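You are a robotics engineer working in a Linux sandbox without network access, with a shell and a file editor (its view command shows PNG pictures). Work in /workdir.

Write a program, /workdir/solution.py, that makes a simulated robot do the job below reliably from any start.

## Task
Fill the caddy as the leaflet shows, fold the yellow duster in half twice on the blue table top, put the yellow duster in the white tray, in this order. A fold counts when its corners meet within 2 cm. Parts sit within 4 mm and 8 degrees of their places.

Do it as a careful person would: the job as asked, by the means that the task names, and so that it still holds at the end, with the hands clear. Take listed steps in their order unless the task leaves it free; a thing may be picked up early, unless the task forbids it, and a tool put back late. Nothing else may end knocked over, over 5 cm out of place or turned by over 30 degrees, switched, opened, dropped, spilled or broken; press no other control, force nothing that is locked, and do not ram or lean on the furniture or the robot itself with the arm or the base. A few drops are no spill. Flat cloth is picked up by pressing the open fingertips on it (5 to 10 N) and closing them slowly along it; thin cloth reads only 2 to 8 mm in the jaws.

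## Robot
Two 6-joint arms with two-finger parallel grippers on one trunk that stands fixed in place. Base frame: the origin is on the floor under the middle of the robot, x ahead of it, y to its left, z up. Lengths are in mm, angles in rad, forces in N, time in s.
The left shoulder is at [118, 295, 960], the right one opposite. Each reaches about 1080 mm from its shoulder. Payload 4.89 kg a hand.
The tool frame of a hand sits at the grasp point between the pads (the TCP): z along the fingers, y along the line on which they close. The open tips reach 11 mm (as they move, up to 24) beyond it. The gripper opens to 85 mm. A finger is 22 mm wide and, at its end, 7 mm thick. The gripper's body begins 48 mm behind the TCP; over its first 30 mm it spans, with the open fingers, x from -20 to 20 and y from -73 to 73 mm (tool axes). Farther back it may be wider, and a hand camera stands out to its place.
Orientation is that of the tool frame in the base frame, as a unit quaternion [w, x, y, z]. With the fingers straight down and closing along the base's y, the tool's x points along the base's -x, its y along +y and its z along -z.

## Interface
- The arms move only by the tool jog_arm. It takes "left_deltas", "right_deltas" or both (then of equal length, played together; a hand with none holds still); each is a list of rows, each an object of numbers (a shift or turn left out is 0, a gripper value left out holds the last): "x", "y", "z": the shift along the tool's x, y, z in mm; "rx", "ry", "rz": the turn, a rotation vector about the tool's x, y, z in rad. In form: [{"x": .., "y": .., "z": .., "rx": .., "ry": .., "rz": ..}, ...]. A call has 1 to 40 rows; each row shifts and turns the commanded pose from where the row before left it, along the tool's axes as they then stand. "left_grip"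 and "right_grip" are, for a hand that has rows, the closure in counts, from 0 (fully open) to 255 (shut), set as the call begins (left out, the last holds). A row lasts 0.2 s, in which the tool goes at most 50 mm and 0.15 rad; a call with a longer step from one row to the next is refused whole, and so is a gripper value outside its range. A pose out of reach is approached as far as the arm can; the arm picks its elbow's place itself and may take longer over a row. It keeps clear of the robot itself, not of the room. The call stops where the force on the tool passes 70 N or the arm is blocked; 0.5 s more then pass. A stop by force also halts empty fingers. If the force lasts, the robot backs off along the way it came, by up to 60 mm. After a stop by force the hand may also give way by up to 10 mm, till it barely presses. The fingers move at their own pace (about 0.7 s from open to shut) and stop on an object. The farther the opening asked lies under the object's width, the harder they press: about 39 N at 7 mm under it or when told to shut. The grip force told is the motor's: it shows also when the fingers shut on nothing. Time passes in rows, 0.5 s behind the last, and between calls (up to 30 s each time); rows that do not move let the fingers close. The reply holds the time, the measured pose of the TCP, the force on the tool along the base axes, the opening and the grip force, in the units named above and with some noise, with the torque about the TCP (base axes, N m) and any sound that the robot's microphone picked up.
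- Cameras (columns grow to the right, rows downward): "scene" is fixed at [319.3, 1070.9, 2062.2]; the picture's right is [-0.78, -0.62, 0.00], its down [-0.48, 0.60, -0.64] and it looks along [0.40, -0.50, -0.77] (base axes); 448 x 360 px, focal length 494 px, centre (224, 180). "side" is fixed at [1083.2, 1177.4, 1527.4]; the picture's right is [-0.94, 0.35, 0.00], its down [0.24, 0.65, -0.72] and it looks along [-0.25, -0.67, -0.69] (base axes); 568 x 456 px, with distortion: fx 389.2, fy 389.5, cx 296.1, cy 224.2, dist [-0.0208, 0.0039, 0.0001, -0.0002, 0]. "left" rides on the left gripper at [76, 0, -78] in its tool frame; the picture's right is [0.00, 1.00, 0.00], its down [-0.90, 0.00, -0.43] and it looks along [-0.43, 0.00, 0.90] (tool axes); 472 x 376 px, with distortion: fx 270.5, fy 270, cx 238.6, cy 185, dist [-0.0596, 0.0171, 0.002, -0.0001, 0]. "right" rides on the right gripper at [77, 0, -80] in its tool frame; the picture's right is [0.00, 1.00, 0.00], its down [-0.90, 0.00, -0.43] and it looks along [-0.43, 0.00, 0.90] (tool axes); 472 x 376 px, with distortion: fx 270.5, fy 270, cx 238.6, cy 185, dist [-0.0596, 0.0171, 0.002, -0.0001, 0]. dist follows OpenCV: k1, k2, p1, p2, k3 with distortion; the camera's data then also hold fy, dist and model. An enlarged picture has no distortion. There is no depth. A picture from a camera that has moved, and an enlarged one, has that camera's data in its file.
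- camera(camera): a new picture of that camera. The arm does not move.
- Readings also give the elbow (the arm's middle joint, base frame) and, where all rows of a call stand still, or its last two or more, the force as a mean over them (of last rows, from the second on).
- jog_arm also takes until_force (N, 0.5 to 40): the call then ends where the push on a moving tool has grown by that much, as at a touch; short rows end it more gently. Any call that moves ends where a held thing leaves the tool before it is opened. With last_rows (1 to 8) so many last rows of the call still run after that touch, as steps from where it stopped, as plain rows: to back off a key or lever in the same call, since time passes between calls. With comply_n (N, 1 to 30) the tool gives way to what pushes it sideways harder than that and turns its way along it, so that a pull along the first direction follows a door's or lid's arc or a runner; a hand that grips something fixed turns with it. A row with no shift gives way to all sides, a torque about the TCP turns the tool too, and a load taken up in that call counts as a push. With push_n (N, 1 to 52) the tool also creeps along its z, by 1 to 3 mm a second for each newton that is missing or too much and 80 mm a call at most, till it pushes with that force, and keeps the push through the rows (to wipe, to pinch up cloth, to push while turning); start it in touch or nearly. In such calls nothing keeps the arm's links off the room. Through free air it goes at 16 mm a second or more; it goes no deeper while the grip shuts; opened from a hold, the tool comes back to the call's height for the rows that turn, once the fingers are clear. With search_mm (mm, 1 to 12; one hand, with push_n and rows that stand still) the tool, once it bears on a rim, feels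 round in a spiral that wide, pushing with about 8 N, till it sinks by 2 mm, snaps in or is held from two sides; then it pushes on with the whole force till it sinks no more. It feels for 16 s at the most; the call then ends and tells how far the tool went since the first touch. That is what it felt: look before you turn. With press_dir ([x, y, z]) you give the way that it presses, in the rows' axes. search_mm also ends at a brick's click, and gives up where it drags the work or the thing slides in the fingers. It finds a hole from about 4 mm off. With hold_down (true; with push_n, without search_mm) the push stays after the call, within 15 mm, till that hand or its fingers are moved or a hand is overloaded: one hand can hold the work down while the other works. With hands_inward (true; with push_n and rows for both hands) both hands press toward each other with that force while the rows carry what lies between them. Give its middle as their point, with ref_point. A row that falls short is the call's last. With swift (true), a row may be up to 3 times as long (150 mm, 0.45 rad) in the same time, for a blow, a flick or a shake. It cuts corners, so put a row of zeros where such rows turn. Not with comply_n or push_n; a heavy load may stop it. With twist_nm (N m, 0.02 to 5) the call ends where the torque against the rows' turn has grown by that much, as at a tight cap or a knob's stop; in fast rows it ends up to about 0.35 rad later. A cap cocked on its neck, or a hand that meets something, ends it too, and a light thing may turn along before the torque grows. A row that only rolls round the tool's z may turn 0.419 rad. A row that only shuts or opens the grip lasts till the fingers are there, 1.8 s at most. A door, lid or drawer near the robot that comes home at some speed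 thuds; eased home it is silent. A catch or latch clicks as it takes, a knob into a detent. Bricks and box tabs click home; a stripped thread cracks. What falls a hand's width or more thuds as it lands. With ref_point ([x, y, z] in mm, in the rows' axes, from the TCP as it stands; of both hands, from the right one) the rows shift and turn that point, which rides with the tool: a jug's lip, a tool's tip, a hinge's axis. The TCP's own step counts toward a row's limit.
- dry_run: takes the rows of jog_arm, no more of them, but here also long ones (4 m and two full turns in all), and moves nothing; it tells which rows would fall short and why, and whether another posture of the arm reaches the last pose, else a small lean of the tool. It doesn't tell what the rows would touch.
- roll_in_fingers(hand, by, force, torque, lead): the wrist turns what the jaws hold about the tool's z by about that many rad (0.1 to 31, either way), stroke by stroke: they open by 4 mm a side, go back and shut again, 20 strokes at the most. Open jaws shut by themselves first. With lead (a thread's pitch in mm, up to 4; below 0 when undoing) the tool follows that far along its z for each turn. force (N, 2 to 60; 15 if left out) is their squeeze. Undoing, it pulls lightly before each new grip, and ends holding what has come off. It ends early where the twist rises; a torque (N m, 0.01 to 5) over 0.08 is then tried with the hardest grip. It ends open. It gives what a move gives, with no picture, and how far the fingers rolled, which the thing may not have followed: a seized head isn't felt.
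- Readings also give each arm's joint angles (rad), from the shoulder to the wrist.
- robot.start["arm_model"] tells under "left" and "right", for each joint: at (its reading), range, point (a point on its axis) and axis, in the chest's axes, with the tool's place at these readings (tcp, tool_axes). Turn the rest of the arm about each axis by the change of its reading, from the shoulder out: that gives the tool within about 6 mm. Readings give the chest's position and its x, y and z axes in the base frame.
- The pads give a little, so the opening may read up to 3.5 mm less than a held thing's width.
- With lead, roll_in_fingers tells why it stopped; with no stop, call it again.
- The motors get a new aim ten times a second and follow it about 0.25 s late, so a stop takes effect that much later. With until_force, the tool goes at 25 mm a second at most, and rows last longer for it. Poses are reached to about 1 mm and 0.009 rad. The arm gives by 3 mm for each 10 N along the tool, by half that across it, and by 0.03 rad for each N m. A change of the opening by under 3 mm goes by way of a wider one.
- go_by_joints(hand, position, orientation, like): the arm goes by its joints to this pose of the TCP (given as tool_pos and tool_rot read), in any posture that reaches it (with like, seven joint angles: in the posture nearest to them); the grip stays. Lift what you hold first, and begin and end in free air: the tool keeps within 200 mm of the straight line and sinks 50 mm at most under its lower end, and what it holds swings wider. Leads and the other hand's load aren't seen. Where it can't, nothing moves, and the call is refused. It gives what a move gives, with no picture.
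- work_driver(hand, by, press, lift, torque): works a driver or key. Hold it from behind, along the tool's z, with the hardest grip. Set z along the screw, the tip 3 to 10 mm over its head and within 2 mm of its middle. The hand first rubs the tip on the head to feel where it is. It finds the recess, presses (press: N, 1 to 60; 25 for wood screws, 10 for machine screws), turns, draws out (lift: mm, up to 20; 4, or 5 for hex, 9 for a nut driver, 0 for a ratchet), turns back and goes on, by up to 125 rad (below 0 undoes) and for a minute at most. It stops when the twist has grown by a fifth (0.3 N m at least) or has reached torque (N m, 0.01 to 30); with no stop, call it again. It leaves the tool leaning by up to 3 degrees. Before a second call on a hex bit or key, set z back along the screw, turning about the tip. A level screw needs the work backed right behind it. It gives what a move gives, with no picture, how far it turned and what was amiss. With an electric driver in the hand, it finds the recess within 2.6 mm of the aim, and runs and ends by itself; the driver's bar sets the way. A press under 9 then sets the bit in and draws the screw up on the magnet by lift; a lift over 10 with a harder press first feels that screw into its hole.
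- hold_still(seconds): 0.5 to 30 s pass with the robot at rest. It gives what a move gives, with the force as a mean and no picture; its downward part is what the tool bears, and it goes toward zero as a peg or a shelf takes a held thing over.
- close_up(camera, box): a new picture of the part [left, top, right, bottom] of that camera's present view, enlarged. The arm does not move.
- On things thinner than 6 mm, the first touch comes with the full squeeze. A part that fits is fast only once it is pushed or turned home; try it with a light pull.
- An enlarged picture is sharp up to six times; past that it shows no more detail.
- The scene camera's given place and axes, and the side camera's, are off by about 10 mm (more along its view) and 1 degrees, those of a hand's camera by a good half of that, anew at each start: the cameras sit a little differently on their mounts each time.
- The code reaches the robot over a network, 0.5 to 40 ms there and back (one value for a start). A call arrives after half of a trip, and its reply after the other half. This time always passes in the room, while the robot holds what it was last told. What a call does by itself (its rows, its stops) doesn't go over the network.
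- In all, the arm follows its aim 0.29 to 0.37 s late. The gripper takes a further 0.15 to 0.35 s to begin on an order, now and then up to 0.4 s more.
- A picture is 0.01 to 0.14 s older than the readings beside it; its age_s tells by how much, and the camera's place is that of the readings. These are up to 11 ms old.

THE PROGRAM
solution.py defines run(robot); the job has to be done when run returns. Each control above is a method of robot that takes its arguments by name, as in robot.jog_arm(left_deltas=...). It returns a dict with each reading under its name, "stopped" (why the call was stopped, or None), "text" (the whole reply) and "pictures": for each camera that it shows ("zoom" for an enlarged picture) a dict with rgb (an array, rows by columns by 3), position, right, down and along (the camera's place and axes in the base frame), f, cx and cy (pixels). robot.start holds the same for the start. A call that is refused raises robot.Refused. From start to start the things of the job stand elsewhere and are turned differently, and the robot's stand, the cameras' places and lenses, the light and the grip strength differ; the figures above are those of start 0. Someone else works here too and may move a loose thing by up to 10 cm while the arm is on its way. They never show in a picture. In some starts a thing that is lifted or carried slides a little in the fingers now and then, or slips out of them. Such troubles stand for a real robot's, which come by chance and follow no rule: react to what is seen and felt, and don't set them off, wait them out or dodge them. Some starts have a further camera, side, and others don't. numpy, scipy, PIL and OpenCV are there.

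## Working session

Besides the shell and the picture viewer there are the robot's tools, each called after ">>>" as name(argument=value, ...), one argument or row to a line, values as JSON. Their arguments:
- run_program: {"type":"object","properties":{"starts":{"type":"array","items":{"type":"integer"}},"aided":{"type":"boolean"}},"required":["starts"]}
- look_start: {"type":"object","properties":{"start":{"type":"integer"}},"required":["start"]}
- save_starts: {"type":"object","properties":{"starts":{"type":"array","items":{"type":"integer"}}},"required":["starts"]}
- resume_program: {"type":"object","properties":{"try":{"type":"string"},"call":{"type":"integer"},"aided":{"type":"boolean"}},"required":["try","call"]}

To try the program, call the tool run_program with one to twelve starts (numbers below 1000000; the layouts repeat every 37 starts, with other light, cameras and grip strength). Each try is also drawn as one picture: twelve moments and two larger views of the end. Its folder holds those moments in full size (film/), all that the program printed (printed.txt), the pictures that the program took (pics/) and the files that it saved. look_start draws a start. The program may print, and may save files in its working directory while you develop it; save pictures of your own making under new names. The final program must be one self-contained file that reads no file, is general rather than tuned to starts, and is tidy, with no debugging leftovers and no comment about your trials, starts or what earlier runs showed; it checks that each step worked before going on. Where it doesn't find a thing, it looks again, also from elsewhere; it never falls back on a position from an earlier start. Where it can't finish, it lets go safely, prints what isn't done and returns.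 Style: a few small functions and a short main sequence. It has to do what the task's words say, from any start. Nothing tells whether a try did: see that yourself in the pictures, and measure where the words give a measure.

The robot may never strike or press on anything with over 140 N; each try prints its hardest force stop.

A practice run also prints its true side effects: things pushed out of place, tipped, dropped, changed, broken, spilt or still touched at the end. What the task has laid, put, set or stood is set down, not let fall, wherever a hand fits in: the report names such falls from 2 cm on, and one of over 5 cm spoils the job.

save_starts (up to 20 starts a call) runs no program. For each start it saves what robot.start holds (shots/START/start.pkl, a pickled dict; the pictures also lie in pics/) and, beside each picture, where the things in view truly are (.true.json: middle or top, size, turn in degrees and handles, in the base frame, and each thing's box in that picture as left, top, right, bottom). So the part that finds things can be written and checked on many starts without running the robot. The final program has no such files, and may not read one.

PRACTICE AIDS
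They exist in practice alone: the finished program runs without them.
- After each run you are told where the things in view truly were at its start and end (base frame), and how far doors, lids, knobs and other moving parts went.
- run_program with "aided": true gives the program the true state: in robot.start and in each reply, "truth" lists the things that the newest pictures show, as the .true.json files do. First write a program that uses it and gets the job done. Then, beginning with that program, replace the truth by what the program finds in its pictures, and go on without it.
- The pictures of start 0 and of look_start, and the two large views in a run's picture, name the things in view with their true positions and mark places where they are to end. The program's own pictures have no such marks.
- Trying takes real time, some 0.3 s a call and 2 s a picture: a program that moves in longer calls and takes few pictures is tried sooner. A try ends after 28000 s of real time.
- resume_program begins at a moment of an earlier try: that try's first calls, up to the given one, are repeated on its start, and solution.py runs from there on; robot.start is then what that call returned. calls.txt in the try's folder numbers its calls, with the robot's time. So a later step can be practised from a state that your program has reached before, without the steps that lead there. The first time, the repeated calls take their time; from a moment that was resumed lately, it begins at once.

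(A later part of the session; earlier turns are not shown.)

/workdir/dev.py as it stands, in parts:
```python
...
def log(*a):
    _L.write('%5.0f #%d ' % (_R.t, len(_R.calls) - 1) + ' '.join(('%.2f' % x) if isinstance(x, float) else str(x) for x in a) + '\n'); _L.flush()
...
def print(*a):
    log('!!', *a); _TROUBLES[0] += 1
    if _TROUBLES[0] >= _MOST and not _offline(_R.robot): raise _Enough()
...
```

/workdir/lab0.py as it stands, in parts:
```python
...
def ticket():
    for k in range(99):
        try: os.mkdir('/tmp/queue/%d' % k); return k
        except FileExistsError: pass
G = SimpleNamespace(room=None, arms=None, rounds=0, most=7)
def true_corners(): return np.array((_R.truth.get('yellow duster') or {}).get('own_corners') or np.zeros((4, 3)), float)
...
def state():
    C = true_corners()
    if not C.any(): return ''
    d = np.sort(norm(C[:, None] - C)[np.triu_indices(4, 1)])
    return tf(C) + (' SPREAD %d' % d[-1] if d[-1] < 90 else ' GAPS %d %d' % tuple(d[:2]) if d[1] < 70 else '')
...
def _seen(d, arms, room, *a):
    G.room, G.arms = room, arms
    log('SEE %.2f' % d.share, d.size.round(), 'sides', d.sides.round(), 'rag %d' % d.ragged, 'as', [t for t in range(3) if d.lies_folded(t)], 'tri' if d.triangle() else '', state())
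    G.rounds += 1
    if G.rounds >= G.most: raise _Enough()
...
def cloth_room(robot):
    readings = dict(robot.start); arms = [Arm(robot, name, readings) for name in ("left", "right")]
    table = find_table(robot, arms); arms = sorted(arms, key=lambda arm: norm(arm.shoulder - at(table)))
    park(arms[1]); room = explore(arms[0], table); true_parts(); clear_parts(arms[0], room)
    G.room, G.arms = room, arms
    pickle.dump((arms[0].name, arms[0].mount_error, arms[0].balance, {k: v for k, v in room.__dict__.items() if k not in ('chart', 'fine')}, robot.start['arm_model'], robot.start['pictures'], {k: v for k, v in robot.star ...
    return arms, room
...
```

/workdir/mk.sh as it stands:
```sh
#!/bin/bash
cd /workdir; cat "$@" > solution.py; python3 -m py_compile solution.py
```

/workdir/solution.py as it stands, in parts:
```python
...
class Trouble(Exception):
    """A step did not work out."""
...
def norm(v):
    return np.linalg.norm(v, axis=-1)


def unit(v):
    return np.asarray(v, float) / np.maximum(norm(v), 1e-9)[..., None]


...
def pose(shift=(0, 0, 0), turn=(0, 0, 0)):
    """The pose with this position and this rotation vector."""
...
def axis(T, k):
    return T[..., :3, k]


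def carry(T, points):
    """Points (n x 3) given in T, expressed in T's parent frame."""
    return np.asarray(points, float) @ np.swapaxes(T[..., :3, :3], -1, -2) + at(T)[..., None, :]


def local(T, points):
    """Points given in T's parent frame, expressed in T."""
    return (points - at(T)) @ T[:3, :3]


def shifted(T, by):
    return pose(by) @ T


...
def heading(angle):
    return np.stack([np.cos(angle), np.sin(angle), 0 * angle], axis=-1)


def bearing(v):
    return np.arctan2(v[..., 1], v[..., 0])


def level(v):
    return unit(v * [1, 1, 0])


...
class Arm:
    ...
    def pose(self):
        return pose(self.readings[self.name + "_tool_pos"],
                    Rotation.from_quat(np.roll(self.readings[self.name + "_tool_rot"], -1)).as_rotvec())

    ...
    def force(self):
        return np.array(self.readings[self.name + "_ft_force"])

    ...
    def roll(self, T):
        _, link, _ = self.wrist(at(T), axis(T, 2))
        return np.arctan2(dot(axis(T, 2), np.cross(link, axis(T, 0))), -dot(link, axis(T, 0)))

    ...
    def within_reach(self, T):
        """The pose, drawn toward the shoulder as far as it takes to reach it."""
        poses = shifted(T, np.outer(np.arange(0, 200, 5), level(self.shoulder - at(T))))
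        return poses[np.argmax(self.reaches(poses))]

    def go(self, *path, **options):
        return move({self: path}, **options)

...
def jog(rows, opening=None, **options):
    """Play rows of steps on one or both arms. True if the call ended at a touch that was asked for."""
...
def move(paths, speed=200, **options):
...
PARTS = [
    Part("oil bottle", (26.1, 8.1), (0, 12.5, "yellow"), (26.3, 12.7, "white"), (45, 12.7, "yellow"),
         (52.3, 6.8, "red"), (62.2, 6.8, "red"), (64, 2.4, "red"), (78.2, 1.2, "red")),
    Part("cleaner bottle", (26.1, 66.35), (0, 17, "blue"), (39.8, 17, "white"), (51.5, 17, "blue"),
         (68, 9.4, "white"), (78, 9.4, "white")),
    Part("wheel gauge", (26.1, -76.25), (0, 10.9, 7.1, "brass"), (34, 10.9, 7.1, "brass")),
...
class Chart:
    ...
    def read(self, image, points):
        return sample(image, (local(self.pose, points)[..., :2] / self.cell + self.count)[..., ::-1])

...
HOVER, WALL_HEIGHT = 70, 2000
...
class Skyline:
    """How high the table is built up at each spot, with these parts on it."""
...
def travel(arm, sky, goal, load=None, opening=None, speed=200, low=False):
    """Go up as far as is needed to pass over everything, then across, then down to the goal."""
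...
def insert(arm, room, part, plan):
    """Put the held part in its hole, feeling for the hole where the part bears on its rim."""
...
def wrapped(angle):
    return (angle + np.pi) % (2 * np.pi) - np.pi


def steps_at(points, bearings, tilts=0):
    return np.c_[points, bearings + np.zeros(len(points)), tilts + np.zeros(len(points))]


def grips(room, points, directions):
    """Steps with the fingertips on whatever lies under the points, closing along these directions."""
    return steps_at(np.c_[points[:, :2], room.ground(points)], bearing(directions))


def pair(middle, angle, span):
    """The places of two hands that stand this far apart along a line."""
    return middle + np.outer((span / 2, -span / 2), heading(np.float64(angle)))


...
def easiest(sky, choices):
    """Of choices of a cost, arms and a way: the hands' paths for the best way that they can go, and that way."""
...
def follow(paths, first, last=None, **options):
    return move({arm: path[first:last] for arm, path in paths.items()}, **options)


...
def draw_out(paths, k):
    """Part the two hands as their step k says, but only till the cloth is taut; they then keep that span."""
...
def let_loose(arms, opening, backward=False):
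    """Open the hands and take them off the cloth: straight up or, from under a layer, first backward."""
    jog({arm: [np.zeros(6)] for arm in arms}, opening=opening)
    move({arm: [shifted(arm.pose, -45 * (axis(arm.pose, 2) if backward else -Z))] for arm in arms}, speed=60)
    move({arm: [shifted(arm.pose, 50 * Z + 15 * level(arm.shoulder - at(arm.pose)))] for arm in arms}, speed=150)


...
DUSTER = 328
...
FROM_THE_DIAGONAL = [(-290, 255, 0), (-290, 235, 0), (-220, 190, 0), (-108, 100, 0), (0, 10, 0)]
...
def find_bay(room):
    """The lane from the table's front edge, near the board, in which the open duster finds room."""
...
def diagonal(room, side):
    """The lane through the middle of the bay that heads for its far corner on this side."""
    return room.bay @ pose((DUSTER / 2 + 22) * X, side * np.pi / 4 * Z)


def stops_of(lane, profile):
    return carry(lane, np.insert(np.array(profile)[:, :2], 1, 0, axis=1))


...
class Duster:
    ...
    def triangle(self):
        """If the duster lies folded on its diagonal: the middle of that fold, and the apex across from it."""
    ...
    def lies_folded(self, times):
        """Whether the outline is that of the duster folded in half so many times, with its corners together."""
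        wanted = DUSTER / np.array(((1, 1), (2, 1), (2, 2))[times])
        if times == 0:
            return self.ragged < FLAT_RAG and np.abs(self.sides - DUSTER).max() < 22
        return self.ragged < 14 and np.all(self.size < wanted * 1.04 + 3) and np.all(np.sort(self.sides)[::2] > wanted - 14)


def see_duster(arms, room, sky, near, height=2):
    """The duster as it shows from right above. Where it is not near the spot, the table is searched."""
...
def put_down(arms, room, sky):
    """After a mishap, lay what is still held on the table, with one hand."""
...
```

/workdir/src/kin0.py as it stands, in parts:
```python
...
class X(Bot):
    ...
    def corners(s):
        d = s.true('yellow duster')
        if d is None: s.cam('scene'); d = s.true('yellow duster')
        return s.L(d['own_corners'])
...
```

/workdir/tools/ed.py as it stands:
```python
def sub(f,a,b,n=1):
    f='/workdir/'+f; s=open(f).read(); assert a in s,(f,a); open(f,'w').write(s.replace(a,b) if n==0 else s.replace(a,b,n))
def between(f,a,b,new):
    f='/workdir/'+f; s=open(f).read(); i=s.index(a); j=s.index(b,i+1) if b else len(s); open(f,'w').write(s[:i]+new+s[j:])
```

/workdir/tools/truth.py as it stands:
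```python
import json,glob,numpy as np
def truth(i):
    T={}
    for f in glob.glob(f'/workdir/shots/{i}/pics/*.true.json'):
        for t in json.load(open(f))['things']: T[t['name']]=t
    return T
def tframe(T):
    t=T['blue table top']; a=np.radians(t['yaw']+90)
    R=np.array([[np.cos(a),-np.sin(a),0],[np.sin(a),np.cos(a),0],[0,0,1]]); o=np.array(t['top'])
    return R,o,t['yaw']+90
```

View /workdir/view/a.png

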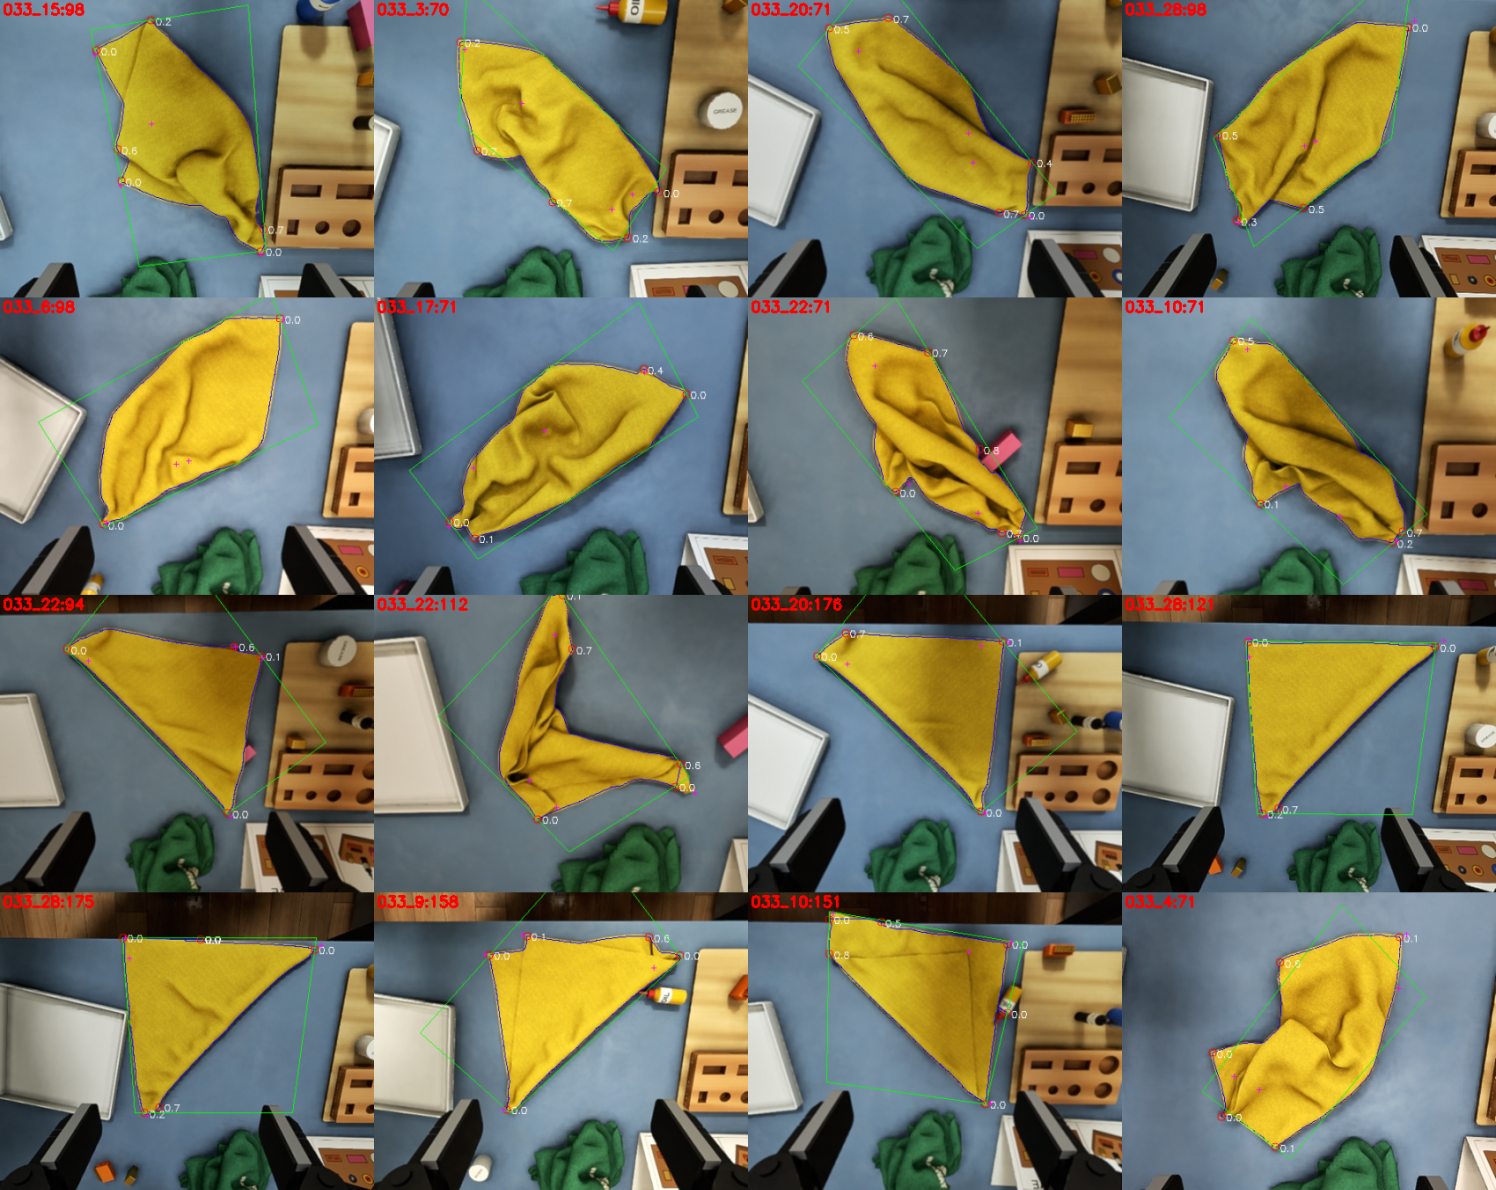

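```bash
cd /workdir
python3 - <<'E'
import sys; sys.path.insert(0,'tools')
from truth import truth
import numpy as np
print([(i,truth(i)['blue table top']['top'][:2]) for i in range(37) if truth(i)['blue table top']['top'][1]>0])
E
cat > lab2.py <<'E'

# ======== sheet lab
def laying2(start, span, lane, side, profile):
    middle, line = start[:, :3].mean(axis=0), bearing(start[0, :3] - start[1, :3])
    stops, turn = stops_of(lane, profile), wrapped(bearing(side * axis(lane, 1)) - line)
    top = np.r_[middle[:2], stops[0, 2]]
    way = [start + (0, 0, rise, 0, 0) for rise in (0, 60, top[2] - middle[2])]
    way += [steps_at(pair(top + t * (stops[0] - top), line + t * turn, span), start[:, 3] + t * turn) for t in (0, 0.5)]
    forward = heading(start[:, 3] + turn) @ axis(lane, 0)
    return way + [steps_at(pair(stop, line + turn, span), start[:, 3] + turn, tilt * forward) for stop, (_, _, tilt) in zip(stops, profile)]
def pinch2(paths, sky, openings, pre=None):
    for (arm, path), o in zip(paths.items(), openings): travel(arm, sky, shifted(path[0], HOVER * Z), opening=o, speed=240, low=True)
    for _ in range(2): move({arm: [shifted(path[0], 28 * Z)] for arm, path in paths.items()})
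    t0 = {a: np.array(a.readings[a.name + '_ft_torque']) for a in paths}
    for arm, path in paths.items(): arm.go(shifted(path[0], -12 * Z), speed=25, until_force=4)
    jog({arm: [np.zeros(6)] * 3 for arm in paths}, push_n=6)
    s = ['%d' % (1000 * (np.array(a.readings[a.name + '_ft_torque']) - t0[a]) @ axis(a.pose, 0) / max(a.force[2], 1)) for a in paths]
    if pre is not None and np.any(pre):
        jog({arm: [np.r_[arm.pose[:3, :3].T @ p / 3, 0, 0, 0]] * 3 for arm, p in zip(paths, pre)}, push_n=5)
    jog({arm: [np.zeros(6)] * 6 for arm in paths}, opening=0, push_n=7)
    move({arm: [shifted(arm.pose, 12 * Z)] for arm in paths}, speed=60, opening=0)
    log(' w', *['%.1f/%d' % (a.opening, a.readings[a.name + '_gripper_force']) for a in paths], 'off', *s)
    if min(a.opening for a in paths) < 0.9:
        move({arm: [shifted(arm.pose, -10 * Z)] for arm in paths}, speed=60); let_loose(paths, 44); raise Trouble('missed')
def style_grip(c, e, out, style):
    kind, d = style; dia = unit(out - e)
    if kind == 'edge': return c + 23 * e - d * out, out, 40, 23, 0 * e
    if kind == 'diag': return c - d * dia, dia, 42, (d + 20) / 1.414 - 4, 8 * e
    if kind == 'pleat': return c + 31 * e - (d - 11) * out, -e, 44, 48, 22 * e
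    if kind == 'radial': return c - d * dia, np.cross(Z, dia), 44, 32, 12 * e
def sheet(arms, room, sky, a, b, middle, styles, release, end=300):
    line = level(a - b); out = np.cross(Z, line) * np.sign(np.cross(Z, line) @ (a - middle))
    P, D, O, I, pre = zip(style_grip(a, -line, out, styles[0]), style_grip(b, line, out, styles[1]))
    start = grips(room, np.array(P), np.array(D))
    prof = [(-55, DUSTER + 5, 0), (-55, 50, 0), (10, 38, 0), (end / 2, 25, 0), (end, 8, 0)]
    paths, way = easiest(sky, [(0, arms, laying2(start, DUSTER - sum(I), room.bay, arms[0].side, prof))])
    for arm, p in zip(paths, pre): paths[arm][1:3] = shifted(paths[arm][1:3], p)
    pinch2(paths, sky, O, pre)
    follow(paths, 1, 7, speed=170); follow(paths, 7, speed=130)
    ahead = axis(room.bay, 0); outs = [s * axis(room.bay, 1) * arms[0].side for s in (1, -1)]
    still = lambda n: {arm: [np.zeros(6)] * n for arm in arms}
    def sweep(steps, lateral=0):
        move({arm: [arm.within_reach(shifted(arm.pose, f * unit(ahead + lateral * o) + z * Z)) for f, z in steps] for arm, o in zip(arms, outs)}, speed=70)
    if release == 'plain': jog(still(1), opening=40)
    if release == 'sweep': jog(still(1), opening=44); sweep([(22, 2), (48, 32)])
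    if release == 'sweepd': jog(still(1), opening=44); sweep([(22, 2), (48, 32)], 1)
    if release == 'lift': jog(still(1), opening=16); sweep([(12, 12), (32, 40)])
    if release == 'spread':
        for arm in arms: arm.go(shifted(arm.pose, -16 * Z), speed=25, until_force=3)
        jog(still(4), opening=44, push_n=4)
        jog({arm: [np.r_[arm.pose[:3, :3].T @ o * norm(p) / 3, 0, 0, 0]] * 3 for arm, o, p in zip(arms, outs, pre)}, push_n=3)
    move({arm: [arm.within_reach(shifted(arm.pose, 70 * Z))] for arm in arms}, speed=100)
def nearest_tip(duster, p): return np.argmin(norm((duster.tips - p)[:, :2]))
def tent(arms, room, sky, duster, tips, d, opening):
    side = arms[0].side
    paths, _ = easiest(sky, [(0, arms, laying2(grips(room, duster.tips[k] - d * duster.outward[k], duster.outward[k]), 405, diagonal(room, -side), side, FROM_THE_DIAGONAL)) for k in (tips, tips[::-1])])
    pinch2(paths, sky, (opening, opening))
    follow(paths, 1, 3, speed=170); draw_out(paths, 3); follow(paths, 4, speed=130); let_loose(arms, 40)
def lengths():
    C = true_corners(); return norm(C - np.roll(C, 1, 0)).round().astype(int).tolist()
E
cat > exp.py <<'E'

_MOST = 4
VAR = [(('edge', 11), 'plain'), (('edge', 18), 'sweep'), (('diag', 14), 'plain'), (('pleat', 12), 'spread'), (('diag', 18), 'sweepd'), (('edge', 13), 'lift'), (('radial', 28), 'spread')]
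def _run(robot):
    k = ticket(); G.most = 7; log('variant', k)
    arms, room = cloth_room(robot)
    room.duster[:], room.bay = False, find_bay(room); near = carry(room.bay, [DUSTER / 2 * X])[0]; sky = Skyline(room, PARTS); n = 3 * k
    while True:
        try:
            d = see_duster(arms, room, sky, near); C = true_corners(); L = local(room.table, C)
            if d.share < 0.4:
                log(' T', (14, 11)[k % 2]); tent(arms, room, sky, d, [nearest_tip(d, C[1]), nearest_tip(d, C[3])], (14, 11)[k % 2], 42)
            elif d.share < 0.68:
                dist = norm(C[:, None] - C); i, j = min([(0, 2), (1, 3)], key=lambda p: dist[p]); ends = [q for q in range(4) if q not in (i, j)]; best = []
                for apex, other in ((i, j), (j, i)):
                    for e in ends:
                        t = d.tips[nearest_tip(d, C[e])]; line = level(C[apex] - t); out = np.cross(Z, line) * np.sign(np.cross(Z, line) @ (t - d.middle))
                        best.append(((C[apex] - C[other]) @ out, apex, t, out @ axis(room.table, 0)))
                strip, apex, t, facing = max(best, key=lambda b: min(b[0], 18) - 2 * b[3])
                st = [('pleat', float(np.clip(strip - 6, 8, 14))), (('edge', 18), ('diag', 14))[k // 2 % 2]]; pts = [C[apex], t]
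                if (pts[0] - pts[1]) @ (arms[0].shoulder - arms[1].shoulder + 400 * axis(room.table, 0)) < 0: st, pts = st[::-1], pts[::-1]
                log(' S1 strip %d' % strip, st); sheet(arms, room, sky, *pts, d.middle, st, 'sweep')
            else:
                c = d.corners[np.argsort(local(room.table, d.corners)[:, 0])[:2]]; c = c[np.argsort(-local(room.table, c)[:, 1])]
                st, rel = VAR[n % len(VAR)]; n += 1; log(' S2', st, rel); sheet(arms, room, sky, *c, d.middle, (st, st), rel)
        except Trouble as t:
            print(t); put_down(arms, room, sky)
E
python3 - <<'E'
import sys; sys.path.insert(0,'tools')
from ed import *
sub('lab0.py',"'sides', d.sides.round(), 'rag %d' % d.ragged, 'as', [t for t in range(3) if d.lies_folded(t)], 'tri' if d.triangle() else '', state())","'rag %d' % d.ragged, *['F%d' % t for t in range(3) if d.lies_folded(t)], state(), norm(true_corners() - np.roll(true_corners(), 1, 0)).round().astype(int) if d.share > 0.68 else '')")
E
./mk.sh src/[0-9]*.py dev.py lab0.py lab2.py exp.py; rm -rf /tmp/queue; mkdir /tmp/queue; python3 -c "import ast;ast.parse(open('solution.py').read())"
```

```text
[(0, [930.0, 200.0]), (3, [880.0, 150.0]), (7, [880.0, 150.0]), (10, [880.0, 250.0]), (13, [880.0, 150.0]), (14, [880.0, 150.0]), (15, [880.0, 250.0]), (19, [880.0, 150.0]), (20, [930.0, 250.0]), (21, [930.0, 250.0]), (22, [980.0, 200.0]), (23, [930.0, 200.0]), (24, [930.0, 200.0]), (25, [880.0, 150.0]), (26, [930.0, 200.0]), (29, [880.0, 150.0]), (31, [880.0, 150.0]), (32, [880.0, 150.0]), (33, [880.0, 150.0]), (34, [880.0, 150.0]), (35, [930.0, 200.0]), (36, [880.0, 150.0])]
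```

```bash
cd /workdir; ls; ls src; wc -l src/*.py dev.py lab0.py lab2.py exp.py solution.py; cat /tmp/queue 2>/dev/null
```

```text
__pycache__
dev.py
exp.py
keep
lab.py
lab0.py
lab2.py
mk.sh
old
pics
runs
shots
solution.py
src
start0
tools
view
10_geom.py
20_arm.py
30_view.py
40_shapes.py
50_room.py
60_parts.py
70_plan.py
75_look.py
80_caddy.py
85_hands.py
87_lanes.py
88_outline.py
90_duster.py
99_main.py
base.py
kin0.py
    98 src/10_geom.py
   173 src/20_arm.py
   113 src/30_view.py
   158 src/40_shapes.py
   156 src/50_room.py
   100 src/60_parts.py
   141 src/70_plan.py
   138 src/75_look.py
   159 src/80_caddy.py
   143 src/85_hands.py
    61 src/87_lanes.py
    74 src/88_outline.py
   150 src/90_duster.py
    10 src/99_main.py
    84 src/base.py
    99 src/kin0.py
    72 dev.py
    68 lab0.py
    60 lab2.py
    27 exp.py
  1901 solution.py
  3985 total
```

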